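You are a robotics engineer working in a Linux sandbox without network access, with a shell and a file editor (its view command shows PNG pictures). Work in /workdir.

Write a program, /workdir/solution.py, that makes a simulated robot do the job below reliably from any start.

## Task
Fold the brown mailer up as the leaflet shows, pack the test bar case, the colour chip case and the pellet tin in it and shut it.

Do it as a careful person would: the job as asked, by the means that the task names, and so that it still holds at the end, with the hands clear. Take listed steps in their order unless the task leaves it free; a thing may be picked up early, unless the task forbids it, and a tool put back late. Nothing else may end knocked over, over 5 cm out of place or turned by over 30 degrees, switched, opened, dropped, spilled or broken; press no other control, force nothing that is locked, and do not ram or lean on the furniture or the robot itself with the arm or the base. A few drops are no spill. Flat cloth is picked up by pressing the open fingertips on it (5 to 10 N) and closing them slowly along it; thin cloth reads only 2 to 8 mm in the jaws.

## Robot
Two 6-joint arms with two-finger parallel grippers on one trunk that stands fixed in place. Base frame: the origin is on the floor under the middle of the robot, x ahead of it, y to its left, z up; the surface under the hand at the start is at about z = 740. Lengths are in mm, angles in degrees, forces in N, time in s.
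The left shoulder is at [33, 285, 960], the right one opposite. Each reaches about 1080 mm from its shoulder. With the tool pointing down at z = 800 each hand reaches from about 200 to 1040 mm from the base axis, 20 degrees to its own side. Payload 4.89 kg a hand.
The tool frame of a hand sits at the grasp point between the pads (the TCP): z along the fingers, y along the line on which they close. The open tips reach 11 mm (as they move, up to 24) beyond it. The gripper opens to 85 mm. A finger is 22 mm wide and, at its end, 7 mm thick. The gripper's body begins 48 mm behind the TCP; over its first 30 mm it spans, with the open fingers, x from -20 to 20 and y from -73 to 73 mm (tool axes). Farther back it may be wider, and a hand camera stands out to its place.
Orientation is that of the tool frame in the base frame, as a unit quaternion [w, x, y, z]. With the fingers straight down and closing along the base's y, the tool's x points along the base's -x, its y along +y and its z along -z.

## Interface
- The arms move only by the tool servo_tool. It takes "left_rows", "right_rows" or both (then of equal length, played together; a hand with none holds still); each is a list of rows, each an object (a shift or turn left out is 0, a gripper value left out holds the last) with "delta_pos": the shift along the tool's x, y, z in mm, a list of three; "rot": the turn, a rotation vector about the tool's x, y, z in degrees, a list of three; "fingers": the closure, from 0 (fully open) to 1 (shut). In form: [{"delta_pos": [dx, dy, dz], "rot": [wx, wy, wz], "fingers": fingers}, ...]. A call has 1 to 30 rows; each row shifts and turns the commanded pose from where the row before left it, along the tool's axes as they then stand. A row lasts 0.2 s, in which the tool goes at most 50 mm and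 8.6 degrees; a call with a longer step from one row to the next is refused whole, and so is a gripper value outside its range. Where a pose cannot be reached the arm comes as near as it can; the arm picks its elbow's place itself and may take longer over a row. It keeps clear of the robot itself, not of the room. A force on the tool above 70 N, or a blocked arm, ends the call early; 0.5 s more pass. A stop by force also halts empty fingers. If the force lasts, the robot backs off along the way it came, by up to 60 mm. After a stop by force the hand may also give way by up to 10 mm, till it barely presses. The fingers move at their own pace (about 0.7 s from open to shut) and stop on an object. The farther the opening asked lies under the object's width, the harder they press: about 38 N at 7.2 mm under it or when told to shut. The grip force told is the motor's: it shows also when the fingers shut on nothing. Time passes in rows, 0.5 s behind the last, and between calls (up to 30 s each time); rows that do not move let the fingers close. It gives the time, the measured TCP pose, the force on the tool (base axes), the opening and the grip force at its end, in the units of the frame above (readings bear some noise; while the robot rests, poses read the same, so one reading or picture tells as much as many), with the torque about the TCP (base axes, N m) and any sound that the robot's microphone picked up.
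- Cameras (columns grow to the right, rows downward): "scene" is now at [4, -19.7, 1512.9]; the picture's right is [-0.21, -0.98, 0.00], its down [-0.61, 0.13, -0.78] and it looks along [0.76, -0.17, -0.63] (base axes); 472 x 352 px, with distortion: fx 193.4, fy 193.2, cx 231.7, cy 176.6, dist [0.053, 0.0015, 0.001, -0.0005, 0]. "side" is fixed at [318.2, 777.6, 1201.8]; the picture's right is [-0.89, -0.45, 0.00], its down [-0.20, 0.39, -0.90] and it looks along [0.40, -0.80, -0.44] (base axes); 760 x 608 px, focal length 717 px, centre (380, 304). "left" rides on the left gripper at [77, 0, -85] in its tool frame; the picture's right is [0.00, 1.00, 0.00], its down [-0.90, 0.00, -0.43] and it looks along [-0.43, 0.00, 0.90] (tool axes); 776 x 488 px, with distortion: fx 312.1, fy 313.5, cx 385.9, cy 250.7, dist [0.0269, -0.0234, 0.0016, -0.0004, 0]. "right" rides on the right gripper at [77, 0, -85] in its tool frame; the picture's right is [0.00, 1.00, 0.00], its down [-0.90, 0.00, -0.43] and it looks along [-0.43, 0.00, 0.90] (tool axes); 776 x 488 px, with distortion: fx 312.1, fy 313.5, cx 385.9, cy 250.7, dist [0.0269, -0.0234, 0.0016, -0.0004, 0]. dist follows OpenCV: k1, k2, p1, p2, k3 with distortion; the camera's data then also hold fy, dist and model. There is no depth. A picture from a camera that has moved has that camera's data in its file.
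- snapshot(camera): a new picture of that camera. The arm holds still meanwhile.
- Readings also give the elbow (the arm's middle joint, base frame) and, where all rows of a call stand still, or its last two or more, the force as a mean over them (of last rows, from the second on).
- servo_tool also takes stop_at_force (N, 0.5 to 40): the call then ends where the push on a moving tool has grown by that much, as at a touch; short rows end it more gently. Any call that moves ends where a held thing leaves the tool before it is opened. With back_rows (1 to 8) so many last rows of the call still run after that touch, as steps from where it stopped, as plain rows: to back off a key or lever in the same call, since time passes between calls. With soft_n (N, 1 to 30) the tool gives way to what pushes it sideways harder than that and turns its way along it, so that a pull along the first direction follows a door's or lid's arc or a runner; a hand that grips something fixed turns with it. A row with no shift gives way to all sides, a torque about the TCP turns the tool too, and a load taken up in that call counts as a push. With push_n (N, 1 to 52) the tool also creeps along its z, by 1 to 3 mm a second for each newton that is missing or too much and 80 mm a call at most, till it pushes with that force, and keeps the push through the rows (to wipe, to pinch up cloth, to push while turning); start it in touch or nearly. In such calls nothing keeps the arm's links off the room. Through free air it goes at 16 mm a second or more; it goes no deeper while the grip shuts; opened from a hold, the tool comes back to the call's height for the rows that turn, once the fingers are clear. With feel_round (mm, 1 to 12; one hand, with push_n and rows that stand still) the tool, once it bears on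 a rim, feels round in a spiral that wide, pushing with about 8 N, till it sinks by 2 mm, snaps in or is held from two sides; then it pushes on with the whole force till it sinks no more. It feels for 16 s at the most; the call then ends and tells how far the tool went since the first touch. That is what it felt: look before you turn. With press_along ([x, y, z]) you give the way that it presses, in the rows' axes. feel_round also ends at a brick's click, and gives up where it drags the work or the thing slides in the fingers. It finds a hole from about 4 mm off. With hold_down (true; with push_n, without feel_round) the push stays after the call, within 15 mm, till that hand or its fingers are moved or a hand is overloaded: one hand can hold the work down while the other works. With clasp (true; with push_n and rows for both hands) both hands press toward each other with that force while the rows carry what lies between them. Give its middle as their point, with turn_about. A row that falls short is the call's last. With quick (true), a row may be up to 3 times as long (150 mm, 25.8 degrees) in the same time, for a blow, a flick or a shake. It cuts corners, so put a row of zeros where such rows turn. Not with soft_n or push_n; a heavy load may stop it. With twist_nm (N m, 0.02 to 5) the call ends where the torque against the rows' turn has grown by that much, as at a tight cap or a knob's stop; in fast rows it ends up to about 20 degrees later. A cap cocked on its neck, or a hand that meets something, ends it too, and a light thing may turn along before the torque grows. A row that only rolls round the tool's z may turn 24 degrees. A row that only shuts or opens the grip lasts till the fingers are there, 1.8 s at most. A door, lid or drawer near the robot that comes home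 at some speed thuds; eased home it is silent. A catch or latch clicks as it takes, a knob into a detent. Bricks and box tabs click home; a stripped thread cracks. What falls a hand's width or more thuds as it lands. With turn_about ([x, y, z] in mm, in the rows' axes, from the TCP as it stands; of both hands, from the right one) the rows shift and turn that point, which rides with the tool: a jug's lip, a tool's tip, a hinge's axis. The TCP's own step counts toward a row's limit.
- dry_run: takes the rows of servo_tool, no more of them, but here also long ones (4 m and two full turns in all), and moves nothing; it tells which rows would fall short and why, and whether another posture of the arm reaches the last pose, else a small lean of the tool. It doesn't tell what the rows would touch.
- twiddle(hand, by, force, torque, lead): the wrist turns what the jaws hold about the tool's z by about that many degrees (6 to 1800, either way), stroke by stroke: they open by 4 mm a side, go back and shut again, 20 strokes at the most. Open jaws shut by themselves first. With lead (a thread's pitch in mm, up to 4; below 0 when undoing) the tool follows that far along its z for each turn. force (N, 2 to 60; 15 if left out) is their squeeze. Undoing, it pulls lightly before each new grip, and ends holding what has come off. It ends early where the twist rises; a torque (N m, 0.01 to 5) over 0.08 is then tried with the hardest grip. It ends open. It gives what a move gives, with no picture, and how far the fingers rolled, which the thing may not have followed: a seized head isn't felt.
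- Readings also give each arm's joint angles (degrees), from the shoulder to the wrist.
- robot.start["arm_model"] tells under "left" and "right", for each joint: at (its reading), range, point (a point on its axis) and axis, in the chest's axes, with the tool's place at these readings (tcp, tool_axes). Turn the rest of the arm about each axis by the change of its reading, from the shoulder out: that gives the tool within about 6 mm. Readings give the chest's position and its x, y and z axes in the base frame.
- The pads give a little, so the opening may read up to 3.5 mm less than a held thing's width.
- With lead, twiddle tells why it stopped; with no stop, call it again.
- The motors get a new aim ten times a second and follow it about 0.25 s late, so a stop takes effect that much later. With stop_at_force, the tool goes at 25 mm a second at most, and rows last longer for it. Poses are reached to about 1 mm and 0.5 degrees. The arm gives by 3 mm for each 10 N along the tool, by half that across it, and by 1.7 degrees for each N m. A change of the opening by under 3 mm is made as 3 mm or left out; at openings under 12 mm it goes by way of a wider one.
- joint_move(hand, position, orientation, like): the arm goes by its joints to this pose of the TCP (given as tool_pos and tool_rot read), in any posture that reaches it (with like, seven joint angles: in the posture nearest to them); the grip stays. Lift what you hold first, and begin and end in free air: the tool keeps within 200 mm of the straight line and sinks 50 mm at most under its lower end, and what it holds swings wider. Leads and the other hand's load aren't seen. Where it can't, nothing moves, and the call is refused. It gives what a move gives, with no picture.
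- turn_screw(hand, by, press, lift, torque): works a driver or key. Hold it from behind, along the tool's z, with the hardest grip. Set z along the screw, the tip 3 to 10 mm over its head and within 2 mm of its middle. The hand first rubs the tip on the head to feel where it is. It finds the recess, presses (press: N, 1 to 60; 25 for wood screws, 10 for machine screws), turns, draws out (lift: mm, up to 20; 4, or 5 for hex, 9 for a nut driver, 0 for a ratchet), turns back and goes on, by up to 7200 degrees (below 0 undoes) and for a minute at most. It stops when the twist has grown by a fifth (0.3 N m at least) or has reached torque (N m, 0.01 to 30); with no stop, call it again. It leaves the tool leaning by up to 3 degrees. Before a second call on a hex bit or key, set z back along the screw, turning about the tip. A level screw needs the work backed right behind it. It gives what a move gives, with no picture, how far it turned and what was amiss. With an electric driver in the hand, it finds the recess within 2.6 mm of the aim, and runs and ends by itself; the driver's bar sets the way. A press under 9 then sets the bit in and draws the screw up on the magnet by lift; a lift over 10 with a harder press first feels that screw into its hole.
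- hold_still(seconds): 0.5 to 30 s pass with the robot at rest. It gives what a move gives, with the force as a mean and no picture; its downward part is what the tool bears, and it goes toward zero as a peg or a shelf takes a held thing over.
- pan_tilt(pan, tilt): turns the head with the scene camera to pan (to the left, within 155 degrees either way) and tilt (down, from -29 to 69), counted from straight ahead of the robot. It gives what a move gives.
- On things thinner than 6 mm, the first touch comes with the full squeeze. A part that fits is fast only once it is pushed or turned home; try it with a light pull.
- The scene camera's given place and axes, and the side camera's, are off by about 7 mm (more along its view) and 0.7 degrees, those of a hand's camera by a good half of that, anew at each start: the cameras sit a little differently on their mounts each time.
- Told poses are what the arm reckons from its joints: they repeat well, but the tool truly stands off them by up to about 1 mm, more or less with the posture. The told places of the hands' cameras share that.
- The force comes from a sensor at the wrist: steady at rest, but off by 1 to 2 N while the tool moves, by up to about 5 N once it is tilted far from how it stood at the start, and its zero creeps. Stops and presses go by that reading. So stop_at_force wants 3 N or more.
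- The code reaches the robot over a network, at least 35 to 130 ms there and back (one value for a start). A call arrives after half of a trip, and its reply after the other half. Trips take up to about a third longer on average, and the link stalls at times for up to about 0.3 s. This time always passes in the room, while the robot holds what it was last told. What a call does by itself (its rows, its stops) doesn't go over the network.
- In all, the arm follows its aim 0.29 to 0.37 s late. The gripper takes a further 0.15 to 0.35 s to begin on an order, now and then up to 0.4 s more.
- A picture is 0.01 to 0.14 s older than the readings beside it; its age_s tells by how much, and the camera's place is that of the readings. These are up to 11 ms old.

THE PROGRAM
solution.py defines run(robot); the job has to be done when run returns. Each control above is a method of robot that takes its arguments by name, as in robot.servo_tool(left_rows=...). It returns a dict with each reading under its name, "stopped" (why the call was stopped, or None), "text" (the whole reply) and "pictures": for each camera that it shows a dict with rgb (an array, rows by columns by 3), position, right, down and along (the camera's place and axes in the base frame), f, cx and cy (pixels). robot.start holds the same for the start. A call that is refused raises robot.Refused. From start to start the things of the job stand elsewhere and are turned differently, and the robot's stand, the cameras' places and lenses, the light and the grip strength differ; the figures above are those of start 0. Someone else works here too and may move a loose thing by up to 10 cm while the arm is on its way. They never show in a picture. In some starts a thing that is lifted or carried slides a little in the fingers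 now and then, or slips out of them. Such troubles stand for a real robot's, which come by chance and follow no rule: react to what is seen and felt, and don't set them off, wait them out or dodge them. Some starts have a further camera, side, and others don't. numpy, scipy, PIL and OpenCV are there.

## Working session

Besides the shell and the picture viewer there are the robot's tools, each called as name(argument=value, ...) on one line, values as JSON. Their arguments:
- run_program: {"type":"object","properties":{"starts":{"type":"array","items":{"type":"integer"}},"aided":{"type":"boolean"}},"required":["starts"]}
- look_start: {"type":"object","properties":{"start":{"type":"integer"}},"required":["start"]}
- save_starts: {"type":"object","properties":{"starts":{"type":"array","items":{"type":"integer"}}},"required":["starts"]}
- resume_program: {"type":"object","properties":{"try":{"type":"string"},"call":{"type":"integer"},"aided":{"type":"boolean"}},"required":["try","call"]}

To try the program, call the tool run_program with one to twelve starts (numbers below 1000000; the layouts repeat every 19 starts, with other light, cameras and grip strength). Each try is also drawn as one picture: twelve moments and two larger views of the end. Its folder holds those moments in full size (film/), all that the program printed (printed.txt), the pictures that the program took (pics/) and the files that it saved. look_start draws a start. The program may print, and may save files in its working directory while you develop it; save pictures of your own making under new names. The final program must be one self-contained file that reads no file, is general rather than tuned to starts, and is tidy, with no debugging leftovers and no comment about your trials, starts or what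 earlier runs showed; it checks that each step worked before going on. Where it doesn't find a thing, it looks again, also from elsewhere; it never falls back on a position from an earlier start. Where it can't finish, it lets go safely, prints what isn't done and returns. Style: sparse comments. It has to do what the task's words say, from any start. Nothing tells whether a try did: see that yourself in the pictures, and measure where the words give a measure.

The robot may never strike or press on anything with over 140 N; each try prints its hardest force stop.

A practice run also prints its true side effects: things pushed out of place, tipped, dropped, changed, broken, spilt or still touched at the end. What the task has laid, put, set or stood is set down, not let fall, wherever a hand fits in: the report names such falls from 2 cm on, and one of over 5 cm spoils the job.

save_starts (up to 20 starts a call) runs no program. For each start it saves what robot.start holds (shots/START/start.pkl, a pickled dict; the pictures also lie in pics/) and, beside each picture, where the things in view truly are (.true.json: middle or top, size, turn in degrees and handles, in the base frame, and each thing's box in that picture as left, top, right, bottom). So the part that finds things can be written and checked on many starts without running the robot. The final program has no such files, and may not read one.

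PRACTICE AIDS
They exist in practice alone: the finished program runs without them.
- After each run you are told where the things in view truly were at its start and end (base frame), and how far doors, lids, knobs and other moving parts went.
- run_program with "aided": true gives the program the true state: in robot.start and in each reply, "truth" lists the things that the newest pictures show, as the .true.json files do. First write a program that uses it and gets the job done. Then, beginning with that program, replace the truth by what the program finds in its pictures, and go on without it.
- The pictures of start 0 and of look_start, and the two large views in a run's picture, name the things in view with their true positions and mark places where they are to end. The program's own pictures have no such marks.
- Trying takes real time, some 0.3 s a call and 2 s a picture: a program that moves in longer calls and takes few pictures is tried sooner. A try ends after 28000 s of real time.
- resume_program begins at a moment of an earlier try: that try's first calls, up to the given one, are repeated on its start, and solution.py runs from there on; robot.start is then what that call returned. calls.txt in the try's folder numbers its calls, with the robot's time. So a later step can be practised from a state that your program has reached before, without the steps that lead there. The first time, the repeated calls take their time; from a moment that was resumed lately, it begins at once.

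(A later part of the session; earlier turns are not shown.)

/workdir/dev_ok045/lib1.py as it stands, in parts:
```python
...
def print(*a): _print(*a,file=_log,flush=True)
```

```bash
cd /workdir && awk '/^STEP lock the right/{p=1} /^STEP pack the test/{p=0} p' runs/046_start42/log.txt | cut -c1-170; echo ...; awk '/^STEP draw the test/{p=1} p' runs/046_start42/log.txt | cut -c1-170 | head -90
```

```text
STEP lock the right inner wall call 230 t=574
   c 231 servo t=577 r:[270.5 -50.2 233.3] F=[ 0.  -0.2 -0.6] o=40.4 
   c 232 servo t=580 r:[216.  -14.1  68.5] F=[-2.2  0.4  1.6] o=19.6  right inner=18 right top=1 right wall=46
   c 233 servo t=583 r:[120.7 -13.8 101.9] F=[-0.5  0.3  0.7] o=19.6  right inner=20 right top=3 right wall=89
   c 234 servo t=589 r:[ 89.9 -13.8  43.7] F=[-2.4 -0.6  1.2] o=35.2  right inner=52 right wall=90 right top=94
   c 235 servo t=592 r:[ 95.4 -13.5  50.7] F=[ 0.3  1.9 -6.5] o=13.2  right top=71 right inner=103 right wall=90
   c 236 servo t=594 r:[ 96.4 -13.4  51.1] F=[ 2.8 -1.2 -4.9] o=10.8  right top=69 right inner=108 right wall=90
   c 237 servo t=596 r:[ 96.6 -13.4  49.4] F=[ 3.8 -2.   7.7] o=10.4  right inner=109 right top=69 right wall=90
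   c 238 servo t=600 r:[ 96.7 -13.   49. ] F=[-0.8 -1.  -1.2] o=33.6  right inner=109 right wall=90 right top=69
   c 239 servo t=601 r:[ 95.8 -13.9 129.6] F=[-0.3 -0.7 -1.3] o=33.6  right top=69 right inner=109 right wall=90
   c 240 servo t=603 r:[95.  -3.6 99.7] F=[-0.5 -0.6 -1. ] o=0.0  right top=69 right inner=109 right wall=90
   c 241 servo t=606 r:[94.5 -3.1 92. ] F=[ 2.4 -5.4 29.6] o=0.0  right top=69 right inner=109 right wall=90
   c 242 servo t=607 r:[ 94.7  -3.8 132.8] F=[-0.4 -0.5 -1.3] o=0.0  right top=69 right inner=109 right wall=90
   c 243 servo t=608 r:[ 94.4 -28.2 100. ] F=[-0.7 -0.7 -1. ] o=0.0  right top=69 right inner=109 right wall=90
   c 244 servo t=611 r:[ 94.  -28.6  91. ] F=[ 2.8 -9.3 36.3] o=0.0  right top=69 right inner=109 right wall=90
   c 245 servo t=612 r:[ 94.8 -27.9 129.9] F=[-0.8 -0.9 -1.3] o=0.0  right top=69 right inner=109 right wall=90
   c 246 servo t=614 r:[95.  19.5 98.8] F=[-0.8 -0.  -1.5] o=0.0  right top=69 right inner=109 right wall=90
   c 247 servo t=617 r:[94.2 19.9 92.9] F=[ 2.9 -7.6 34.1] o=0.0  right top=69 right inner=110 right wall=90
   c 248 servo t=618 r:[ 95.   20.2 130.7] F=[-1.   0.2 -1.7] o=0.0  right top=70 right inner=109 right wall=90
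   c 249 servo t=620 r:[149.8 -20.2 174.8] F=[-0.7 -0.5 -1.3] o=0.0  right top=69 right inner=109
   c 250 servo t=623 r:[177.3  51.4 287.9] F=[-2.4  0.1  0.7] o=85.2  right inner=109 right wall=90
  look #251 q=0.74 at=[636.3  -1.  -90.5] err=[-0.7  1.   0.5] LI=23/19 RW=88/90 RT=90 RI=90/109
STEP lean the lid back from the right wall call 251 t=623
STEP lock the left inner wall call 251 t=623
   c 252 servo t=626 l:[-35.5 -26.  116.9] F=[0.2 0.4 0.4] o=0.0 
   c 253 servo t=629 l:[-269.   -50.8  233.3] F=[ 0.5  1.4 -0.8] o=40.0 
   c 254 servo t=634 r:[ 33.3 -20.3 109.2] F=[-1.3  0.1 -0.9] o=0.0 
   c 255 servo t=637 r:[33.6 -7.7 40.3] F=[-0.8  0.3 -0.6] o=0.0 
   c 256 servo t=639 r:[33.2 -7.  37.3] F=[-0.8 -0.2 -0.5] o=0.0 touch
lock the left inner wall: the holding hand did not meet the card where it should
   c 257 servo t=640 l:[-270.3  -49.4  232.4] F=[-0.3  1.  -0.3] o=40.0 
   c 258 servo t=642 r:[ 33.9 -26.1 138.8] F=[-0.6  0.3 -1.2] o=0.0 
   c 259 servo t=645 r:[270.5 -49.8 232. ] F=[-0.9 -0.4 -1.7] o=40.0 
   c 260 servo t=647 l:[-176.6   51.3  288.1] F=[0.1 0.9 1. ] o=84.8 r:[177.   51.7 287.7] F=[-2.3  0.1  0.7] o=85.2 
  look #262 q=0.69 at=[635.   -1.  -90.6] err=[-0.   1.   0.4] RW=90/48 RT=90/52 RI=90/65
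   c 263 servo t=654 r:[ 33.7 -20.2 109.5] F=[-0.7 -0.5 -0.9] o=0.0 
   c 264 servo t=657 r:[33.5 -7.3 39.6] F=[-1.1  0.1 -0.8] o=0.0 
   c 265 servo t=659 r:[33.3 -5.9 33.9] F=[-1.3 -0.1 -0.3] o=0.0 touch
   c 266 servo t=662 r:[32.1 -5.3 28. ] F=[-4.2 -7.  44. ] o=0.0 
   c 267 servo t=664 l:[-175.7   51.1  288.3] F=[1.1 0.4 0.6] o=84.8 
  look #268 q=0.80 at=[634.2  -1.5 -91. ] err=[-0.8  1.5  0. ] RW=92/44 RT=90/47 RI=90/74
   c 269 servo t=666 l:[-270.3  -49.8  232.5] F=[-0.   1.  -0.1] o=39.6 
   c 270 servo t=669 l:[-215.8  -13.7   67.9] F=[0.4 1.2 1.4] o=19.6  left inner=19 left top=1 left wall=45
   c 271 servo t=672 l:[-119.8  -13.5  101.3] F=[-0.2  0.4  1.4] o=19.6  left inner=21 left top=3 left wall=87
   c 272 servo t=678 l:[-89.3 -13.7  44. ] F=[1.7 0.7 2.1] o=33.6  left wall=89 left inner=52 left top=97
   c 273 servo t=681 l:[-92.8 -14.   50.8] F=[ 9.   2.4 -4.8] o=12.8  left top=71 left inner=104 left wall=90
   c 274 servo t=683 l:[-94.  -13.8  51.3] F=[ 5.   2.  -3.4] o=9.6  left top=71 left inner=109 left wall=90
  SOUND 275 click, click
   c 275 servo t=686 l:[-94.2 -13.1  47.3] F=[2.5 0.5 5.9] o=9.6  left inner=100 left wall=90 left top=80
   c 276 servo t=688 l:[-94.1 -12.8  46.9] F=[ 0.2  1.2 -0.1] o=34.0  left inner=99 left wall=90 left top=80
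   c 277 servo t=690 l:[-95.7 -14.  129.1] F=[ 0.1  1.2 -0.9] o=34.0  left top=80 left inner=99 left wall=90
   c 278 servo t=691 l:[-94.2  -3.   99.7] F=[-0.2  0.9  0.4] o=0.0  left top=80 left inner=99 left wall=90
   c 279 servo t=694 l:[-93.5  -3.1  90. ] F=[ 0.8 -4.9 25.9] o=0.0  left top=88 left inner=92 left wall=90
   c 280 servo t=695 l:[-94.9  -3.6 132.4] F=[ 0.9  1.3 -0.1] o=0.0  left top=88 left inner=91 left wall=90
   c 281 servo t=696 l:[-150.4  -20.2  174.1] F=[-0.   0.9 -1.3] o=0.0  left inner=91 left top=88
   c 282 servo t=699 l:[-177.7   51.1  287.4] F=[0.9 1.3 1.2] o=85.2  left inner=91 left wall=90
  look #283 q=0.81 at=[635.5  -1.4 -90.9] err=[-0.5  0.6 -0.9] LW=89/90 LT=90 LI=90/91 RW=93/41 RT=90/49 RI=90/72
STEP lean the lid back from the left wall call 283 t=699
...
STEP draw the test bar case in call 354 t=850
   c 355 servo t=853 l:[-63.5  45.7 248.5] F=[-0.8  0.4 -0.1] o=85.2 
  see 356 test (array([-62.5,   2.8]), np.True_) (array([-0.5,  0.6]), -1.0, 752.0, 0)
   c 357 servo t=856 l:[-270.7  -50.7  231.9] F=[ 0.4  1.2 -0.3] o=40.4 r:[270.  -49.9 233.4] F=[-0.6 -0.4 -0.8] o=40.4 
   c 358 servo t=860 r:[111.7 -14.4 107.5] F=[-1.3 -0.1  0.7] o=0.0 
   c 359 servo t=863 r:[112.3 -14.9  87.4] F=[-1.1  0.5  1.3] o=0.0 touch
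   c 360 servo t=866 r:[114.6 -14.2  84.5] F=[ 6.5 -9.1 38.2] o=0.0 
   c 361 servo t=869 l:[-176.9   52.   288.1] F=[ 1.  -0.5  1.2] o=85.2 
  look #362 q=0.60 at=[633.8  -3.  -91.1] err=[-1.2  0.  -0.1] RFE=89/84 RW=95/35 RT=90/84 RI=90/38
   c 363 servo t=874 l:[-57.2  -2.7  56.2] F=[-0.2  0.7  0.1] o=0.0 
   c 364 servo t=877 l:[-57.3  -1.7  46. ] F=[-0.5  0.1  2.4] o=0.0 touch
   c 365 servo t=879 l:[-46.7  -2.   46. ] F=[-2.1  0.5  2.7] o=0.0 
   c 366 servo t=883 l:[-46.8 -51.7 264.1] F=[-0.7  0.2 -1.1] o=0.0 
   c 367 servo t=885 r:[110.9 -13.1 120.6] F=[-1.7 -0.2  0.5] o=0.0 
   c 368 servo t=889 r:[269.7 -50.9 233. ] F=[-0.8 -0.7 -0.8] o=40.0 
   c 369 servo t=891 l:[-63.1  46.  249.4] F=[-0.   0.3  0.1] o=85.2 
  see 370 test (array([-54.6,   4. ]), np.True_) (array([-1.2, -0.4]), -1.0, 752.0, 0)
STEP draw the colour chip case in call 370 t=891
   c 371 servo t=894 l:[-269.9  -49.6  232.7] F=[-0.1  1.1 -1.7] o=39.6 
   c 372 servo t=896 r:[ 56.9  43.8 249.8] F=[-0.5 -1.1 -0.4] o=85.2 
  see 373 colo (array([52.4,  3.2]), np.True_) (array([-1. ,  0.5]), 2.0, 751.0, 0)
STEP bend the left wing call 373 t=896
   c 374 servo t=902 r:[111.8 -15.3 107.8] F=[-1.8 -0.   1.2] o=0.0 
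   c 375 servo t=905 r:[112.3 -14.8  85.2] F=[-1.2 -0.4  1.7] o=0.0 touch
   c 376 servo t=908 r:[114.2 -14.4  82.2] F=[ 6.1 -7.5 40.3] o=0.0 
   c 377 servo t=911 l:[-176.8   50.6  287.8] F=[0.8 0.3 0.5] o=85.2 
  look #378 q=0.58 at=[635.5  -1.2 -91.2] err=[-1.5 -2.2 -1.2] RFE=89/84 RW=73/34 RT=90/83 RI=90/40
   c 379 servo t=919 l:[-112.    25.9  114.5] F=[-2.8  2.   1.6] o=0.0  left wing=90
   c 380 servo t=921 l:[-85.3  33.1 114.9] F=[-0.6 -2.6  1.6] o=0.0  left wing=154
   c 381 hold_ t=928 l:[-85.4  33.3 114.8] F=[ 0.2 -2.   1.4] o=0.0 r:[117.1 -14.1  80.3] F=[ 6.5 -1.6 37.8] o=0.0  left wing=153
   c 382 servo t=930 l:[-229.    26.9  144.8] F=[ 2.  -0.3  1.3] o=0.0  left wing=90
   c 383 servo t=934 l:[-176.6   52.6  288.7] F=[ 0.7 -0.3  0.5] o=85.2  left wing=90
  look #384 q=0.70 at=[636.8   3.9 -90.7] err=[-1.2 -0.1 -0.7] LWg=89/90 RFE=89/83 RW=64/29 RT=90/82 RI=90/44
STEP bend the tuck call 384 t=934
   c 385 servo t=936 r:[118.9 -18.2 120.3] F=[-1.4 -0.1  0.4] o=0.0 
   c 386 servo t=940 r:[269.9 -50.8 233.3] F=[-0.3 -1.1 -0.8] o=40.0 
   c 387 servo t=946 l:[-112.3  -15.2  107.1] F=[ 0.6  1.3 -0.1] o=0.0 
   c 388 servo t=950 l:[-112.2  -14.8   85.1] F=[1.3 0.6 1.3] o=0.0 touch
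   c 389 servo t=952 l:[-112.3  -14.2   83.9] F=[-1.2 -6.1 39.6] o=0.0 
   c 390 servo t=955 r:[175.6  50.9 287.6] F=[-1.9 -0.3  1.3] o=85.2 
  look #391 q=0.65 at=[637.1   6.9 -89.9] err=[-0.9  1.9  0.1] LBE=81/90
   c 392 servo t=963 r:[ 74.9  59.4 177.6] F=[-3.3 -0.8  3.5] o=69.6  tuck=0 lid=-1
   c 393 servo t=966 r:[ 81.6  63.6 182.1] F=[-3.3 -1.3  3. ] o=16.8  tuck=0 lid=-2
   c 394 servo t=969 r:[ 83.6  45.9 177. ] F=[-4.5 -3.1  5.7] o=18.4  tuck=85 lid=2
   c 395 hold_ t=976 l:[-109.5  -11.9   83.9] F=[-1.1 -3.  38.3] o=0.0 r:[ 83.7  46.4 177.1] F=[-4.3 -2.1  7.8] o=18.0  tuck=85 lid=2
  !! STOP 396 stopped in row 4 (right hand): the held thing left the tool; the commanded pose is now the measured one
   c 396 servo t=978 r:[ 82.4  51.9 180.7] F=[-3.1 -0.7  5.3] o=17.2 touch tuck=60 lid=1
   c 397 servo t=980 r:[ 81.8  49.8 174.5] F=[-3.6 -0.9  3.2] o=40.0  tuck=49 lid=1
   c 398 servo t=981 r:[239.5  50.4 225.1] F=[-3.4 -1.2  3.1] o=40.0  lid=1 tuck=49
   c 399 servo t=984 r:[177.2  52.5 288.4] F=[-2.1 -0.1  1.4] o=85.2  lid=1 tuck=49
  look #400 q=0.56 at=[638.7   3.1 -90.4] err=[-0.3 -0.9 -0.4] lid=3/1 tuck=49/49 LBE=81/90 LWg=86/90
STEP bend the right wing call 400 t=984
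   c 401 servo t=993 r:[111.9  25.2 114.3] F=[-0.5  2.8  4.2] o=0.0  right wing=1
   c 402 servo t=995 r:[ 84.8  32.2 114.3] F=[-2.2  0.7  3.2] o=0.0  right wing=1
   c 403 hold_ t=1001 l:[-113.2  -13.1   82. ] F=[-0.7 -0.6 38.2] o=0.0 r:[ 84.8  32.4 114.2] F=[-2.5  0.1  2.9] o=0.0  right wing=1
   c 404 servo t=1004 r:[228.5  25.9 144.4] F=[-3.8 -0.4  3. ] o=0.0  right wing=1
   c 405 servo t=1008 r:[176.1  51.8 288.3] F=[-1.8 -0.   1.7] o=85.2  right wing=1
  look #406 q=0.69 at=[ 610.4  -18.2 -103.3] err=[ -6.6 -17.2  -0.3] LBE=81/90 LW=84/90 RWg=89/1
STEP shut the lid call 406 t=1008
   c 407 servo t=1012 r:[269.7 -50.4 232.8] F=[-1.  -1.  -0.4] o=39.6  lid=2 tuck=48
   c 408 servo t=1016 r:[ -0.2  51.9 252.7] F=[-0.7 -0.1 -1.2] o=49.6  tuck=48 lid=2
   c 409 servo t=1023 r:[ -1.1 -26.6 128.3] F=[-2.8 -3.1  2.5] o=52.4  tuck=105 lid=59
   c 410 servo t=1026 r:[ -1.1 -30.8 105.3] F=[-1.1 -2.7  3.5] o=51.2  tuck=106 lid=68
   c 411 servo t=1027 r:[ -1.3 -32.1 104.1] F=[-2.7  2.9  9.4] o=51.6  tuck=98 lid=73
   c 412 servo t=1030 r:[ -1.4 -32.4 103.4] F=[-3.3  7.9 14.1] o=52.8  tuck=96 lid=77
   c 413 servo t=1032 r:[ -2.1 -33.1  99.2] F=[-2.3  9.5 16.2] o=53.2  tuck=94 lid=82
shut the lid: the lid met something
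   c 414 servo t=1034 r:[ -0.3 -37.5 159.7] F=[-0.5 -0.8 -1. ] o=49.6  tuck=97 lid=76
   c 415 servo t=1036 r:[ -0.  -37.6 271.3] F=[-0.8 -1.1 -1. ] o=49.6  lid=76 tuck=97
   c 416 servo t=1039 r:[270.1 -49.7 231.8] F=[-0.6 -0.3 -0.3] o=39.6  lid=76 tuck=97
   c 417 servo t=1041 l:[-144.2   14.2  119.7] F=[ 0.4  0.5 -1.1] o=0.0  lid=76 tuck=97
   c 418 servo t=1045 l:[-269.5  -50.1  232.6] F=[0.2 1.1 0. ] o=40.0  tuck=97
   c 419 servo t=1048 l:[-176.7   51.8  287.7] F=[0.9 0.2 0.3] o=85.2 r:[176.7  51.4 287.7] F=[-1.7  0.4  1.4] o=85.2  lid=76 tuck=97
  look #421 q=0.55 at=[ 614.2   -0.1 -102.8] err=[-1.8  1.9  0.2] lid=77/76 tuck=100/97 LBE=81/90 RT=89/47 RI=90/76 RWg=89/-31
   c 422 servo t=1058 l:[-113.2  -14.7  110.6] F=[-1.8 -0.1  8.6] o=0.0  tuck=95 lid=81
   c 423 servo t=1059 l:[-112.8  -14.5  110. ] F=[-0.9  0.2  3.3] o=0.0 touch tuck=94 lid=81
shut the lid: the holding hand did not meet the card where it should
   c 424 servo t=1061 r:[270.2 -50.1 233.2] F=[-0.4 -0.1 -0.5] o=40.4  tuck=94 lid=81
   c 425 servo t=1063 l:[-112.   -15.4  135.6] F=[0.2 0.4 1. ] o=0.0  tuck=96 lid=77
   c 426 servo t=1066 l:[-270.6  -50.7  231.7] F=[ 0.1  1.5 -1.8] o=40.0 
   c 427 servo t=1069 l:[-177.6   51.9  288.1] F=[ 0.4 -0.   0.7] o=85.2 r:[177.   51.4 287.6] F=[-2.   0.4  1.5] o=85.2  lid=77
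  look #429 q=0.59 at=[ 617.7   -4.6 -102.9] err=[-1.3  1.4  0.1] lid=79/77 tuck=100 LBE=83/90 RBE=85/105 RT=89/46 RI=90/77 RWg=89/-31
   c 430 servo t=1079 l:[-113.3  -15.5  109.6] F=[-2.5  0.3  8.4] o=0.0  tuck=94 lid=81
   c 431 servo t=1080 l:[-113.2  -15.4  107.9] F=[-1.1  0.6  2.9] o=0.0 touch tuck=94 lid=82
shut the lid: the holding hand did not meet the card where it should
   c 432 servo t=1082 r:[269.7 -49.9 232.9] F=[-1.  -0.7 -0.6] o=39.6  tuck=94 lid=82
   c 433 servo t=1084 l:[-112.8  -15.4  136.4] F=[0.7 0.6 0.1] o=0.0  tuck=96 lid=78
   c 434 servo t=1088 l:[-269.8  -49.7  232.6] F=[ 0.4  0.5 -0.4] o=40.0 
   c 435 servo t=1090 l:[-177.2   51.4  287.4] F=[ 0.5  0.4 -0.1] o=85.2 r:[177.5  52.1 287.7] F=[-2.4  0.2  1.6] o=85.2  lid=78
  look #437 q=0.60 at=[ 620.1   -8.9 -103.3] err=[-1.9  2.1 -0.3] lid=80/78 tuck=100 LBE=83/90 RBE=85/108 RT=89/46 RI=90/77 RWg=89/-31
```

```bash
cd /workdir && cat > tmp/p1.py <<'E'
import glob,re
for d in sorted(glob.glob('runs/04[46]*')):
    L=open(d+'/log.txt').read().split('\n')
    for side in ('right','left'):
        i=[k for k,l in enumerate(L) if l.startswith(f'STEP lock the {side}')]
        if not i: continue
        S=[l for l in L[i[0]:i[0]+40] if f'{side} inner=' in l and f'{side} top=' in l and l.startswith('   c')]
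        g=lambda l,k:int(re.search(f'{side} {k}=(-?\d+)',l)[1])
        S=[l for l in S if g(l,'top')>60][1:4]
        print(d[5:],side[0],' | '.join(f"{re.search(r':\[(.*?)\]',l)[1].split()[0]} F={','.join(re.search(r'F=\[(.*?)\]',l)[1].split())} o={re.search(r'o=([\d.]+)',l)[1]} {g(l,'top')}/{g(l,'top')+g(l,'inner')}" for l in S))
E
python3 tmp/p1.py 2>/dev/null || python3 --version
```

```text
044_start20 r 94.2 F=-1.6,-0.5,0.2 o=11.0 70/178 | 94.5 F=-4.4,-0.7,-1.4 o=11.8 70/178 | 95.3 F=-4.1,-0.8,0.4 o=9.1 71/180
044_start20 l -94.7 F=1.1,0.3,0.9 o=11.0 70/178 | -94.8 F=3.5,0.2,-1. o=11.0 70/178 | -95.2 F=1.5,-1.1,0. o=9.5 70/180
044_start24 r 94.8 F=3.6,-0.1,-4.2 o=11.8 70/176 | 95.6 F=5.3,1.7,-2.5 o=10.4 69/179 | 95.4 F=6.3,-1.7,10.9 o=10.0 69/179
044_start24 l -96.8 F=-4.2,0.4,-5.3 o=13.3 70/174 | -98. F=-6.8,-0.3,-4.4 o=10.4 69/179 | -98. F=-8.7,-2.3,10.9 o=10.0 69/179
044_start25 r 94.5 F=1.2,-0.9,-5.5 o=11.5 70/177 | 95.4 F=2.7,-1.4,-4.3 o=9.1 70/180 | 95.5 F=4.3,-5.1,10.6 o=9.6 78/181
044_start25 l -95.9 F=0.3,-0.2,-0.7 o=13.9 70/178 | -95.5 F=-0.2,0.1,-0.7 o=10.8 70/178 | -96.1 F=-1.8,-1.7,0.7 o=9.1 74/180
044_start26 r 95.3 F=-2.,-0.3,-5.8 o=11.5 70/177 | 96.2 F=3.1,1.2,-1.9 o=9.3 70/180 | 96.2 F=3.1,-1.6,14.3 o=9.3 71/180
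044_start26 l -95.4 F=1.2,1.3,-1.5 o=9.9 76/180 | -95.2 F=0.7,-0.2,-0.3 o=10.8 78/179 | -95.4 F=-0.1,-1.7,1.9 o=9.6 80/181
044_start27 r 96. F=0.2,-1.,0. o=11.2 70/179 | 95.9 F=0.3,-0.5,-0.3 o=11.2 69/178 | 96.2 F=0.4,1.2,-0.5 o=9.3 71/181
044_start27 l -95.5 F=0.4,1.3,0.1 o=10.2 69/178 | -95.5 F=0.5,0.2,0.3 o=10.2 69/178 | -95.9 F=0.2,-0.8,1.1 o=9.6 73/180
044_start28 r 92.3 F=0.4,-1.2,-0.3 o=17.7 80/169 | 95.4 F=-2.,2.5,-4.7 o=9.6 70/180 | 95.4 F=-3.4,-0.1,-3.9 o=9.6 70/180
044_start28 l -94.5 F=-1.1,-2.,-0.6 o=14.1 73/173 | -94.7 F=2.,-1.7,-0.7 o=13.5 72/174 | -96.1 F=-3.2,-2.1,-0.5 o=9.3 71/180
044_start31 r 95.3 F=0.2,0.1,-2. o=10.5 69/178 | 95.1 F=-0.4,-0.1,0.2 o=11.2 69/178 | 95.8 F=1.4,-0.7,0.3 o=9.3 71/180
044_start31 l -95. F=-2.,-0.,0.9 o=13.9 79/179 | -96.1 F=-2.8,-1.3,0.9 o=11.5 80/179 | -96.8 F=-3.8,-2.,2. o=9.6 80/180
044_start32 r 95.6 F=0.3,0.3,-0.9 o=11.2 69/178 | 95.6 F=0.,0.,-0.6 o=11.2 69/178 | 95.9 F=-0.1,2.6,2.2 o=9.7 71/180
044_start32 l -95.2 F=-0.8,2.2,-1.7 o=11.2 70/178 | -95.2 F=0.2,3.4,1.3 o=11.2 70/178 | -96.1 F=-0.1,-1.1,0.1 o=9.2 71/180
044_start33 r 95.6 F=-1.7,-0.4,-5.8 o=12.0 70/176 | 96.7 F=2.7,1.7,-3.9 o=9.2 71/180 | 96.3 F=3.9,-1.8,10. o=9.6 80/181
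044_start33 l -97.6 F=-2.2,0.3,-0.1 o=11.2 80/179 | -96.7 F=-4.6,-0.2,0.9 o=11.5 80/179 | -97.9 F=-7.3,-1.5,2.4 o=9.6 81/181
044_start34 r 94.6 F=-4.5,0.3,-5. o=12.9 71/175 | 96. F=0.8,-0.3,-2. o=9.5 70/180 | 96.4 F=0.8,-1.3,6.3 o=9.5 81/181
044_start34 l -95.6 F=2.8,0.6,-6.5 o=13.9 72/174 | -96.8 F=-1.,3.4,-5.5 o=10.5 69/178 | -96.7 F=-4.2,-0.9,8.8 o=10.5 69/178
044_start35 r 94.2 F=-3.9,1.2,-5.6 o=13.3 71/174 | 95.6 F=0.4,2.5,-2.6 o=9.9 69/179 | 95.8 F=1.,-1.3,7.9 o=9.5 80/180
044_start35 l -94.5 F=5.2,2.9,-6.3 o=13.6 71/174 | -96.1 F=-1.8,-1.2,-4.9 o=9.5 71/180 | -96.1 F=-1.5,-1.6,8. o=9.5 80/180
044_start36 r 95.7 F=-0.9,-2.4,0.2 o=9.2 71/180 | 95.7 F=-1.2,-1.7,-2.1 o=9.2 71/180 | 95.7 F=-1.2,-2.6,-0.3 o=9.2 72/180
044_start36 l -94.7 F=4.1,0.3,-3.8 o=12.5 70/175 | -95.3 F=1.5,-1.5,-0.9 o=10.6 69/178 | -95.4 F=-0.4,-0.8,7.4 o=9.9 69/179
046_start38 r 96.2 F=-0.3,-1.2,-4.7 o=11.3 70/178 | 97. F=1.9,2.,-3.4 o=9.8 71/180 | 97. F=1.9,-1.5,12. o=9.8 80/180
046_start38 l -95.3 F=2.7,0.5,-6.3 o=10.9 70/178 | -95.9 F=0.8,-1.,-7.2 o=9.4 70/180 | -95.8 F=-1.3,-5.4,9.9 o=9.8 77/180
046_start39 r 95.8 F=0.4,0.2,-0.8 o=20.8 78/179 | 95.6 F=-0.2,0.2,-0.6 o=11.2 79/180 | 95.8 F=-0.1,-0.5,-0.6 o=9.6 80/180
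046_start39 l -95.5 F=1.2,-0.4,-8.4 o=13.3 71/175 | -96.8 F=-3.3,-1.4,-7.3 o=10.5 69/178 | -97. F=-3.8,-3.1,9.4 o=9.6 80/181
046_start40 r 95.3 F=-2.,-0.8,-4.7 o=12.3 70/176 | 96.3 F=3.,1.4,-3.1 o=9.3 70/180 | 96.1 F=4.,-2.6,12.8 o=9.6 78/180
046_start40 l -94.7 F=2.7,-0.1,-4.8 o=12.3 70/175 | -95.9 F=-1.9,1.2,-1.9 o=9.3 71/181 | -95.7 F=-2.8,-2.8,12.5 o=9.6 80/180
046_start41 r 96.3 F=0.,3.6,-6.8 o=12.2 70/176 | 97.4 F=2.6,-0.,-6.4 o=9.4 70/180 | 97.1 F=4.4,-4.6,10.8 o=9.4 78/180
046_start41 l -95.9 F=-1.4,-3.1,0.9 o=11.5 70/177 | -95.9 F=-1.,-2.1,-0.9 o=11.5 70/177 | -97. F=-3.9,-3.2,0.5 o=9.4 73/180
046_start42 r 95.4 F=0.3,1.9,-6.5 o=13.2 71/174 | 96.4 F=2.8,-1.2,-4.9 o=10.8 69/177 | 96.6 F=3.8,-2.,7.7 o=10.4 69/178
046_start42 l -92.8 F=9.,2.4,-4.8 o=12.8 71/175 | -94. F=5.,2.,-3.4 o=9.6 71/180 | -94.2 F=2.5,0.5,5.9 o=9.6 80/180
046_start43 r 95.4 F=2.4,0.9,1.1 o=11.6 77/180 | 95.9 F=1.,0.2,0.5 o=11.1 77/179 | 96.5 F=3.1,-0.9,3.1 o=9.7 79/181
046_start43 l -95.3 F=-0.4,-0.8,0.4 o=11.1 79/180 | -95.5 F=-0.1,-0.,0.6 o=10.8 79/179 | -95.9 F=0.3,2.9,0.1 o=9.7 80/180
046_start48 r 95.9 F=0.2,0.6,1. o=15.5 69/178 | 95.1 F=-0.6,0.7,1.1 o=11.2 69/178 | 95.1 F=-2.9,3.5,0.3 o=9.2 71/181
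046_start48 l -95.8 F=0.,-0.3,-1.1 o=14.4 78/179 | -96. F=-0.7,0.3,-0.9 o=10.4 78/179 | -96.1 F=-3.4,-2.2,1.5 o=9.7 80/180
046_start49 r 94.3 F=-2.6,0.9,-5.9 o=13.0 71/175 | 95.9 F=2.2,1.2,-5.2 o=9.4 70/180 | 95.6 F=4.3,-3.1,11.4 o=9.7 80/180
046_start49 l -96.3 F=-1.7,2.4,-8.4 o=9.7 70/180 | -96.4 F=-0.3,2.8,-7.8 o=9.7 70/180 | -96.3 F=-1.9,-0.9,7.9 o=9.7 80/180
046_start50 r 95.1 F=2.4,-0.9,-7.7 o=10.4 69/178 | 95.6 F=2.4,-1.7,-7.4 o=9.2 71/181 | 95.6 F=3.1,-6.1,10.1 o=9.2 71/180
046_start50 l -94.2 F=0.4,0.5,-0.3 o=13.2 69/178 | -95.4 F=1.5,0.6,-0.2 o=10.8 69/178 | -95.5 F=0.,-1.5,0. o=9.6 71/180
046_start52 r 90.1 F=3.5,-1.9,4. o=34.8 94/146 | 96.4 F=3.2,-0.3,1.1 o=10.8 69/178 | 96.1 F=5.,-1.2,2.5 o=11.1 69/178
046_start52 l -95.3 F=-2.4,2.1,-7.2 o=12.0 70/176 | -96.2 F=-5.1,1.5,-5. o=9.6 70/180 | -96.3 F=-4.3,-0.5,11.6 o=9.6 73/181
046_start56 r 95.5 F=0.4,-0.8,-5.3 o=12.4 70/176 | 96.6 F=3.,-1.2,-4.2 o=9.6 69/180 | 96.4 F=3.9,-3.4,11.5 o=9.6 72/180
046_start56 l -94.1 F=6.8,0.8,-3.3 o=12.1 70/176 | -95.6 F=3.,1.1,-1.9 o=9.6 72/180 | -95.7 F=2.4,-3.2,13.1 o=9.6 80/180
046_start57 r 95.8 F=-1.7,-0.8,-4.8 o=11.5 70/177 | 96.6 F=1.4,3.,-3.9 o=9.2 71/181 | 96.5 F=2.8,-1.,11. o=9.5 80/180
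046_start57 l -94.3 F=3.1,-1.2,-3.9 o=12.0 70/177 | -95.3 F=0.6,2.1,-1.5 o=9.2 71/180 | -95.2 F=-0.7,-0.7,10.7 o=9.5 81/181
```

```bash
cd /workdir && sed -n 434,470p dev/job.py; for s in 40 56 57 38; do echo == $s; awk '/^STEP lift the lid/{p=1} /^STEP raise the back/{p=0} p' runs/046_start$s/log.txt | cut -c1-150 | grep -v "l:\[" | head -24; done
```

```text
    def hold_flap(self):
        self.hold(-1, (-178, 0, CARD), lean(-X, 30, -X), 50, OPEN)

    def push_lid(self, top, back_to):
        """Gets a finger behind the tuck and swings the back wall up by it."""
        low = max(self.state['back'] - 11, 6)
        p, R, gap = under_lid(low, 170)
        self.go(1, home(1), (p + 90 * Z, R, gap), under_lid(low, 110))
        self.get_under(1, under_lid(low))
        self.go(1, *(under_lid(a) for a in span(low, top, 6)), step=20)
        self.arms.wait(3)
        self.go(1, *(under_lid(a) for a in span(top - 6, back_to, 7)), under_lid(back_to, 170))

    def lift_lid(self, attempt):
        """Starts at a wing's far edge, where the push points at the holding hand and does not turn the blank."""
        self.hold_floor(-1)
        self.worked = ['back', 'lid']
        out = unit((0.33, 0.95, 0))
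        R = lean(out, 6, np.cross(out, Z))

        def edge(depth, angle=0):
            (v, z), _ = chain(56.5, (63.1, 97.5 - depth), (angle, min(0.75 * angle, 11)))
            return pad(vec(104, v, z0 + z - CARD / 2), R, out)
        if self.state['back'] < 9:
            self.go(1, home(1), pad(vec(160, 230, 150), R, out))
            z0 = self.floor_at(1, vec(106, 226, 0), R, out)
            depth = self.preload(1, edge, out, 8 + attempt / 2)
            self.go(1, *(edge(depth - min(a / 20, 1), a) for a in span(1, 48, 3.5)), step=12, rest=10)
            self.go(1, *(edge((depth - 1) * a / 48, a) for a in span(44, 22, 4)), edge(-15, 20), step=12)
            self.arms.shift('right', vec(90, 0, 70))
            self.look({'back': 14, 'lid': 0})
        if self.state['back'] >= 9:
            self.push_lid(78, 26)
            self.look({'back': 38, 'lid': 0})
        return self.state['back'] > 28

== 40
STEP lift the lid off the table call 134 t=269
   c 141 servo t=290 r:[176.2  51.7 287.6] F=[-1.1  1.7  0.3] o=85.2 
  look #142 q=0.88 at=[546.9  -2.  -88.1] err=[-0.1 -0.  -0.1] 
   c 143 servo t=294 r:[147.  190.1 165.1] F=[-0.3  0.8  0.1] o=85.2  back=0
   c 144 servo t=295 r:[ 92.4 186.1  21.3] F=[-0.1  0.6  0.5] o=85.2  lid=-0 back=0
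   c 145 servo t=298 r:[ 92.6 186.6  15.4] F=[-1.1  0.   2.1] o=85.5 touch lid=-0 back=0
   c 146 servo t=300 r:[ 91.  183.8  15.6] F=[-0.3  0.3  0.8] o=85.2  lid=-0 back=0
   c 147 servo t=302 r:[ 90.7 177.9  15.6] F=[0.5 1.9 1.1] o=85.2  lid=-0 back=0
   c 148 servo t=303 r:[ 90.7 177.5  15.7] F=[-0.1  7.9 -0.4] o=85.2  lid=-0 back=0
   c 149 servo t=310 r:[ 91.  109.5 143.6] F=[-0.6  0.5  0.3] o=85.2  back=5
   c 150 servo t=312 r:[ 91.1 173.6  94.2] F=[ 0.2  0.3 -0.2] o=85.2  back=5 lid=-1
   c 151 servo t=314 r:[181.1 173.9 164.1] F=[-0.7  0.2 -0.1] o=85.2  back=5
   c 152 servo t=318 r:[178.1  52.8 287.9] F=[-1.1  1.   0.1] o=84.9  back=5 lid=-1
  look #153 q=0.88 at=[547.7  -2.5 -88.3] err=[ 0.7  0.5 -0.3] back=4/5 lid=0/-1
lift the lid off the table: not yet done
   c 154 servo t=320 r:[270.1 -49.6 232. ] F=[ 0.1  0.8 -0.2] o=40.5  back=5 lid=-1
  look #159 q=0.76 at=[546.6  -2.7 -88.1] err=[-0.4  0.3 -0.1] back=1 lid=-1
   c 164 servo t=345 r:[176.9  51.7 288.3] F=[-1.4  2.   0.1] o=84.9  back=5 lid=-1
  look #165 q=0.87 at=[547.3  -2.8 -88.2] err=[ 0.3  0.2 -0.2] back=4/5 lid=0/-1
   c 166 servo t=349 r:[145.6 191.9 166. ] F=[-0.2  0.4  0.3] o=85.2  back=5
   c 167 servo t=351 r:[ 91.9 188.   22. ] F=[-0.8  0.7  0.7] o=85.2  lid=-1 back=5
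   c 168 servo t=353 r:[ 92.  188.8  15.4] F=[-0.4 -0.2  1.8] o=85.2 touch lid=-1 back=4
   c 169 servo t=355 r:[ 90.2 184.   15.3] F=[-0.2  1.   1.4] o=85.2  lid=-1 back=4
   c 170 servo t=357 r:[ 90.  176.9  15.3] F=[0.3 1.6 0.6] o=85.2  lid=-1 back=4
== 56
STEP lift the lid off the table call 155 t=298
   c 160 servo t=313 r:[176.5  51.7 288.1] F=[-0.2  1.5  0.2] o=85.2 
  look #161 q=0.90 at=[634.9   0.  269.5] err=[0.9 1.  0.5] 
   c 162 servo t=317 r:[146.9 190.5 165.7] F=[ 0.  -0.6  0.2] o=85.2  back=0
   c 163 servo t=319 r:[ 92.6 187.6  22. ] F=[-0.4 -0.4  0.6] o=85.2  lid=0 back=0
   c 164 servo t=321 r:[ 92.7 187.4  15.8] F=[-0.2 -1.   1.4] o=85.2 touch lid=-0 back=0
   c 165 servo t=323 r:[ 90.5 184.5  16. ] F=[-0.2 -0.2  1. ] o=85.2  lid=-0 back=0
   c 166 servo t=325 r:[ 90.8 177.7  15.5] F=[-0.5  2.   2.8] o=85.2  lid=-0 back=0
   c 167 servo t=326 r:[ 91.  177.3  15.7] F=[-1.3  8.4  0.1] o=85.6  lid=-0 back=0
   c 168 servo t=333 r:[ 90.8 109.4 144. ] F=[-0.4  0.1  0. ] o=85.2  back=5
   c 169 servo t=335 r:[ 90.3 173.6  94.9] F=[-0.6 -0.7  0. ] o=85.2  back=5 lid=-2
   c 170 servo t=337 r:[181.1 173.6 164.8] F=[-0.1 -0.2  0. ] o=85.2  back=5
   c 171 servo t=341 r:[176.9  52.  288. ] F=[-0.4  1.   0.3] o=85.2  back=5 lid=-2
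  look #172 q=0.91 at=[635.5  -0.3 269.3] err=[0.5 0.7 0.3] back=5/5 lid=-2/-2
lift the lid off the table: not yet done
   c 173 servo t=343 r:[270.1 -49.5 232.6] F=[-0.2  0.3 -0.1] o=40.3  back=5 lid=-2
  look #178 q=0.77 at=[634.3  -0.4 269.5] err=[0.3 0.6 0.5] back=1 lid=-1
   c 183 servo t=366 r:[176.8  51.7 288.6] F=[-0.4  1.2  0.1] o=84.9  back=5 lid=-2
  look #184 q=0.92 at=[635.1  -0.5 269.3] err=[0.1 0.5 0.3] back=5/5 lid=-1/-2
   c 185 servo t=371 r:[145.1 191.5 165.1] F=[-0.3 -0.4  0.4] o=85.2  back=5
   c 186 servo t=372 r:[ 91.3 187.7  21.9] F=[-0.1  0.1  0.7] o=85.2  lid=-2 back=5
   c 187 servo t=375 r:[ 91.1 188.2  15.7] F=[-0.1 -1.   1.6] o=85.2 touch lid=-2 back=4
   c 188 servo t=376 r:[ 91.  184.3  15.7] F=[0.2 1.4 2.5] o=85.2  lid=-2 back=4
   c 189 servo t=378 r:[ 91.  177.2  15.6] F=[0.3 1.4 2.2] o=85.2  lid=-2 back=4
== 57
STEP lift the lid off the table call 93 t=190
   c 100 servo t=211 r:[176.6  51.2 288. ] F=[-2.4 -1.7  0.8] o=85.2 
  look #101 q=0.90 at=[620.8  -9.1 -88.4] err=[-0.2  0.9  0.6] 
   c 102 servo t=215 r:[146.8 191.1 165.3] F=[ 0.1 -0.3 -1.1] o=85.2  back=0
   c 103 servo t=217 r:[ 93.3 187.9  21.4] F=[ 0.6 -0.3 -0.6] o=85.2  lid=-0 back=0
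   c 104 servo t=219 r:[ 93.2 188.1  16. ] F=[ 0.3 -1.   0.7] o=85.2 touch lid=-0 back=0
   c 105 servo t=221 r:[ 91.  183.5  16.1] F=[0.6 0.1 0.5] o=85.2  lid=-0 back=0
   c 106 servo t=223 r:[ 91.1 178.3  15.9] F=[0.3 3.8 0. ] o=85.2  lid=-0 back=0
   c 107 servo t=224 r:[ 91.3 178.   16.1] F=[ 0.2  7.3 -0.1] o=85.2  lid=-0 back=0
   c 108 servo t=226 r:[ 91.5 177.3  16. ] F=[ 1.9  7.8 -0.3] o=85.2  lid=-0 back=0
   c 109 servo t=232 r:[ 90.4 108.8 144.2] F=[-0.3 -1.  -0.7] o=85.2  back=7
   c 110 servo t=235 r:[ 90.7 172.9  95.1] F=[ 0.7 -0.9 -0.1] o=85.2  back=7 lid=-2
   c 111 servo t=236 r:[180.2 173.3 165.1] F=[-0.6 -0.2 -0.5] o=85.2  back=7
   c 112 servo t=240 r:[176.3  52.  288.1] F=[-2.6 -1.7  1.1] o=84.8  back=7 lid=-2
  look #113 q=0.88 at=[621.4  -9.5 -88.7] err=[0.4 1.5 0.3] back=6/7 lid=-0/-2
lift the lid off the table: not yet done
   c 114 servo t=242 r:[269.9 -50.2 233.1] F=[-0.1 -0.6 -0.2] o=40.0  back=7 lid=-2
  look #119 q=0.74 at=[619.4  -9.4 -88.6] err=[-0.6  1.6  0.4] back=2 lid=-2
   c 124 servo t=267 r:[177.   51.7 288. ] F=[-2.3 -1.8  1. ] o=85.2  back=8 lid=-2
  look #125 q=0.89 at=[619.7  -9.5 -88.6] err=[-0.3  1.5  0.4] back=7/8 lid=-0/-2
   c 126 servo t=271 r:[145.9 191.  165.9] F=[ 0.2 -0.5 -0.2] o=85.2  back=8
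   c 127 servo t=272 r:[ 92.8 188.   21.6] F=[ 0.2 -1.  -0.2] o=85.2  lid=-2 back=8
   c 128 servo t=275 r:[ 92.8 188.5  15.9] F=[-0.1  0.2  0.7] o=85.2 touch lid=-2 back=4
   c 129 servo t=277 r:[ 91.  183.6  16.2] F=[ 1.  -0.3  2.3] o=85.2  lid=-2 back=5
== 38
STEP lift the lid off the table call 93 t=195
   c 100 servo t=216 r:[177.1  51.3 288.1] F=[ 0.8 -1.5  0.6] o=85.0 
  look #101 q=0.92 at=[621.1  -9.  -88.8] err=[1.1 1.  0.2] 
   c 102 servo t=220 r:[146.3 190.6 165. ] F=[1.1 0.3 0.1] o=85.0  back=0
   c 103 servo t=222 r:[ 93.  186.8  21.1] F=[ 0.4 -0.8  0.3] o=85.0  lid=-0 back=0
   c 104 servo t=224 r:[ 93.  186.6  16.2] F=[ 0.7 -0.8  2.1] o=85.0 touch lid=-0 back=0
   c 105 servo t=226 r:[ 91.1 184.7  15.7] F=[1.5 0.5 2. ] o=85.0  lid=-0 back=0
   c 106 servo t=228 r:[ 90.6 177.9  15.5] F=[1.6 1.5 3.2] o=85.0  lid=-0 back=0
   c 107 servo t=229 r:[ 90.6 176.7  15.5] F=[0.7 4.8 1.7] o=85.0  lid=-0 back=0
   c 108 servo t=231 r:[ 91.1 176.2  15.5] F=[0.6 8.1 0.7] o=85.4  lid=-0 back=0
   c 109 servo t=237 r:[ 91.7 110.3 144.6] F=[2.7 5.6 3.5] o=85.4  back=43 lid=15
   c 110 servo t=240 r:[ 91.  173.2  94.2] F=[-0.3 -0.5 -0.1] o=85.0  back=15 lid=-0
   c 111 servo t=241 r:[181.  173.2 164. ] F=[ 0.4 -0.7 -0.1] o=85.0  back=15 lid=-0
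   c 112 servo t=245 r:[177.7  51.5 286.5] F=[ 1.3 -0.6  1.1] o=85.0  back=15 lid=-0
  look #113 q=0.90 at=[621.6  -9.6 -89. ] err=[ 1.6  1.4 -0. ] back=14/15 lid=1/-0
   c 114 servo t=250 r:[ 94.7 250.2  56.3] F=[ 1.6 -1.8  2.1] o=85.0  back=15 lid=-0
   c 115 servo t=253 r:[ 48.8 250.3  56.6] F=[ 2.7 -1.4  1. ] o=85.0  lid=-0 back=15
   c 116 servo t=257 r:[ 48.7  92.1 222.6] F=[ 1.6 -0.6  0.9] o=85.0  back=76 lid=9
   c 118 servo t=264 r:[154.9 226.9 126.3] F=[ 2.1 -1.5  1.5] o=85.0  back=36 lid=1
   c 119 servo t=268 r:[177.   52.5 288.4] F=[ 2.3 -0.6  0.8] o=85.0  back=36 lid=1
  look #120 q=0.91 at=[621.7  -9.8 -89.1] err=[ 0.7  1.2 -0.1] back=35/36 lid=3/1
```

```bash
cd /workdir && cat > tmp/p2.py <<'E'
import glob,re,sys
for d in sorted(glob.glob(sys.argv[1])):
    L=open(d+'/log.txt').read().split('\n')
    i=[k for k,l in enumerate(L) if l.startswith('STEP lift the lid')][0]; j=[k for k,l in enumerate(L) if l.startswith('STEP raise the back')][0]
    S=L[i:j]; g=lambda l:[float(x) for x in re.search(r'r:\[(.*?)\]',l)[1].split()]; F=lambda l:','.join(re.search(r'F=\[(.*?)\]',l)[1].split())
    for k,l in enumerate(S):
        if 'r:[' in l and 135<g(l)[2]<152 and 100<g(l)[1]<120:
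            m=k-1
            while 'r:[' not in S[m]: m-=1
            n=m
            while 'touch' not in S[n]: n-=1
            lk=[x for x in S[:k] if x.startswith('  look')][-1]; nx=[x for x in S[k:] if x.startswith('  look')][0]
            print(d[5:],'steps',m-n-1,'pre',g(S[m])[1],F(S[m]),'top',F(l),l.split('  ')[-1],'| yaw',re.search(r'at=\[(.*?)\]',lk)[1].split(),re.search(r'at=\[(.*?)\]',nx)[1].split(),nx.split(']')[-1])
E
python3 tmp/p2.py 'runs/04[46]*'
```

```text
044_start20 steps 4 pre 176.5 0.1,10.8,1.2 top 2.9,5.3,4.8 back=42 lid=17 | yaw ['615.3', '1.8', '268.8'] ['615.6', '1.6', '268.5']  back=14/15 lid=5/4
044_start24 steps 3 pre 177.3 -0.1,10.1,2.4 top 1.3,6.2,4. back=44 lid=15 | yaw ['634.4', '1.6', '-90.'] ['635.', '1.2', '-90.2']  back=15/16 lid=2/-0
044_start25 steps 3 pre 176.9 -0.5,9.,0.6 top 0.9,4.9,3.9 back=44 lid=13 | yaw ['634.8', '1.4', '-90.2'] ['635.2', '0.8', '-90.5']  back=15/16 lid=1/-0
044_start26 steps 2 pre 178.7 0.1,10.6,1.2 top 0.8,0.5,-0.1 back=2 | yaw ['565.4', '9.8', '-90.2'] ['566.1', '9.5', '-90.4']  back=2/2 lid=-0/-1
044_start26 steps 3 pre 177.3 0.3,10.9,0.9 top 1.,2.2,-0.6 back=49 lid=11 | yaw ['565.', '9.5', '-90.4'] ['565.5', '9.', '-90.6']  back=18/19 lid=2/0
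044_start27 steps 2 pre 177.6 0.1,8.5,0.2 top 3.1,4.7,3.5 back=44 lid=14 | yaw ['634.1', '-0.4', '-89.6'] ['634.8', '-0.7', '-89.9']  back=16/16 lid=0/0
044_start28 steps 3 pre 177.0 -0.8,7.8,-0.3 top 1.4,5.4,3.9 back=43 lid=15 | yaw ['570.8', '1.1', '-91.2'] ['571.2', '0.6', '-91.5']  back=15/16 lid=1/-0
044_start31 steps 4 pre 175.3 -0.,10.6,1. top 3.,6.1,5.7 back=43 lid=15 | yaw ['634.', '1.4', '-90.2'] ['634.4', '1.2', '-90.5']  back=14/15 lid=1/-0
044_start32 steps 3 pre 176.8 -0.2,8.9,2. top 0.5,5.9,5.3 back=43 lid=15 | yaw ['617.1', '-9.6', '-88.3'] ['617.7', '-10.1', '-88.5']  back=15/16 lid=3/2
044_start33 steps 3 pre 176.6 -1.,9.6,1.9 top 2.5,6.2,3.9 back=44 lid=15 | yaw ['634.6', '1.4', '-90.5'] ['635.3', '1.2', '-90.7']  back=15/16 lid=1/-0
044_start34 steps 2 pre 178.0 -0.,10.4,0.4 top 3.,5.1,3.6 back=44 lid=14 | yaw ['636.1', '0.3', '-89.6'] ['636.5', '0.1', '-89.9']  back=15/16 lid=2/0
044_start35 steps 2 pre 177.5 -0.9,9.1,0.2 top 2.4,3.2,1.5 back=45 lid=13 | yaw ['633.4', '-0.2', '-90.'] ['634.2', '-0.4', '-90.3']  back=16/16 lid=0/-0
044_start36 steps 4 pre 176.9 -0.8,9.7,-0.7 top 2.,6.,4.1 back=44 lid=14 | yaw ['613.', '2.', '-89.3'] ['612.9', '2.', '-89.6']  back=15/16 lid=2/-0
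046_start38 steps 3 pre 176.2 0.6,8.1,0.7 top 2.7,5.6,3.5 back=43 lid=15 | yaw ['621.1', '-9.', '-88.8'] ['621.6', '-9.6', '-89.']  back=14/15 lid=1/-0
046_start39 steps 2 pre 177.5 -0.4,8.5,-0.5 top 2.3,4.8,4.1 back=44 lid=14 | yaw ['615.4', '2.2', '268.8'] ['616.2', '1.8', '268.6']  back=15/16 lid=1/0
046_start40 steps 2 pre 177.5 -0.1,7.9,-0.4 top -0.6,0.5,0.3 back=5 | yaw ['546.9', '-2.', '-88.1'] ['547.7', '-2.5', '-88.3']  back=4/5 lid=0/-1
046_start40 steps 3 pre 175.7 -0.3,10.5,0.2 top 0.3,2.6,-0.4 back=49 lid=10 | yaw ['547.3', '-2.8', '-88.2'] ['547.6', '-3.4', '-88.4']  back=19/19 lid=1/0
046_start41 steps 4 pre 176.5 -0.1,10.6,0.6 top -0.1,4.5,4.2 back=43 lid=15 | yaw ['549.9', '-5.9', '-89.2'] ['550.1', '-6.3', '-89.5']  back=15/15 lid=1/-0
046_start42 steps 3 pre 177.8 -0.2,11.3,0.9 top 2.3,5.,3.3 back=44 lid=15 | yaw ['634.2', '-0.7', '-90.'] ['634.5', '-1.', '-90.3']  back=15/16 lid=1/-0
046_start43 steps 3 pre 177.2 -0.2,9.1,1. top 2.4,6.1,5.2 back=44 lid=14 | yaw ['634.5', '-0.2', '-90.'] ['634.5', '-0.3', '-90.3']  back=15/16 lid=1/-0
046_start48 steps 3 pre 176.9 1.1,7.4,1.3 top 1.7,4.2,4.5 back=44 lid=14 | yaw ['545.1', '1.8', '-91.2'] ['545.4', '1.6', '-91.4']  back=16/16 lid=1/0
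046_start49 steps 4 pre 177.3 0.1,9.2,-0.6 top 2.9,3.9,2.8 back=45 lid=13 | yaw ['566.1', '-2.4', '-87.8'] ['566.1', '-2.8', '-88.1']  back=15/16 lid=2/0
046_start50 steps 2 pre 178.1 0.3,8.6,1.3 top 3.,5.1,3.5 back=44 lid=14 | yaw ['634.2', '-0.1', '-90.2'] ['634.7', '-0.3', '-90.5']  back=16/16 lid=1/0
046_start52 steps 2 pre 177.7 -0.3,8.6,0.6 top 3.3,4.2,3.5 back=45 lid=13 | yaw ['635.5', '0.5', '-90.5'] ['636.2', '-0.1', '-90.7']  back=16/16 lid=1/0
046_start56 steps 2 pre 177.3 -1.3,8.4,0.1 top -0.4,0.1,0. back=5 | yaw ['634.9', '0.', '269.5'] ['635.5', '-0.3', '269.3']  back=5/5 lid=-2/-2
046_start56 steps 3 pre 175.5 0.2,10.1,1. top 0.5,1.4,-0.2 back=49 lid=10 | yaw ['635.1', '-0.5', '269.3'] ['635.4', '-1.', '269.1']  back=18/19 lid=3/0
046_start57 steps 3 pre 177.3 1.9,7.8,-0.3 top -0.3,-1.,-0.7 back=7 | yaw ['620.8', '-9.1', '-88.4'] ['621.4', '-9.5', '-88.7']  back=6/7 lid=-0/-2
046_start57 steps 3 pre 176.4 -0.6,8.1,1.3 top 0.8,0.9,-1.3 back=49 lid=10 | yaw ['619.7', '-9.5', '-88.6'] ['620.2', '-10.', '-88.7']  back=18/19 lid=3/0
```

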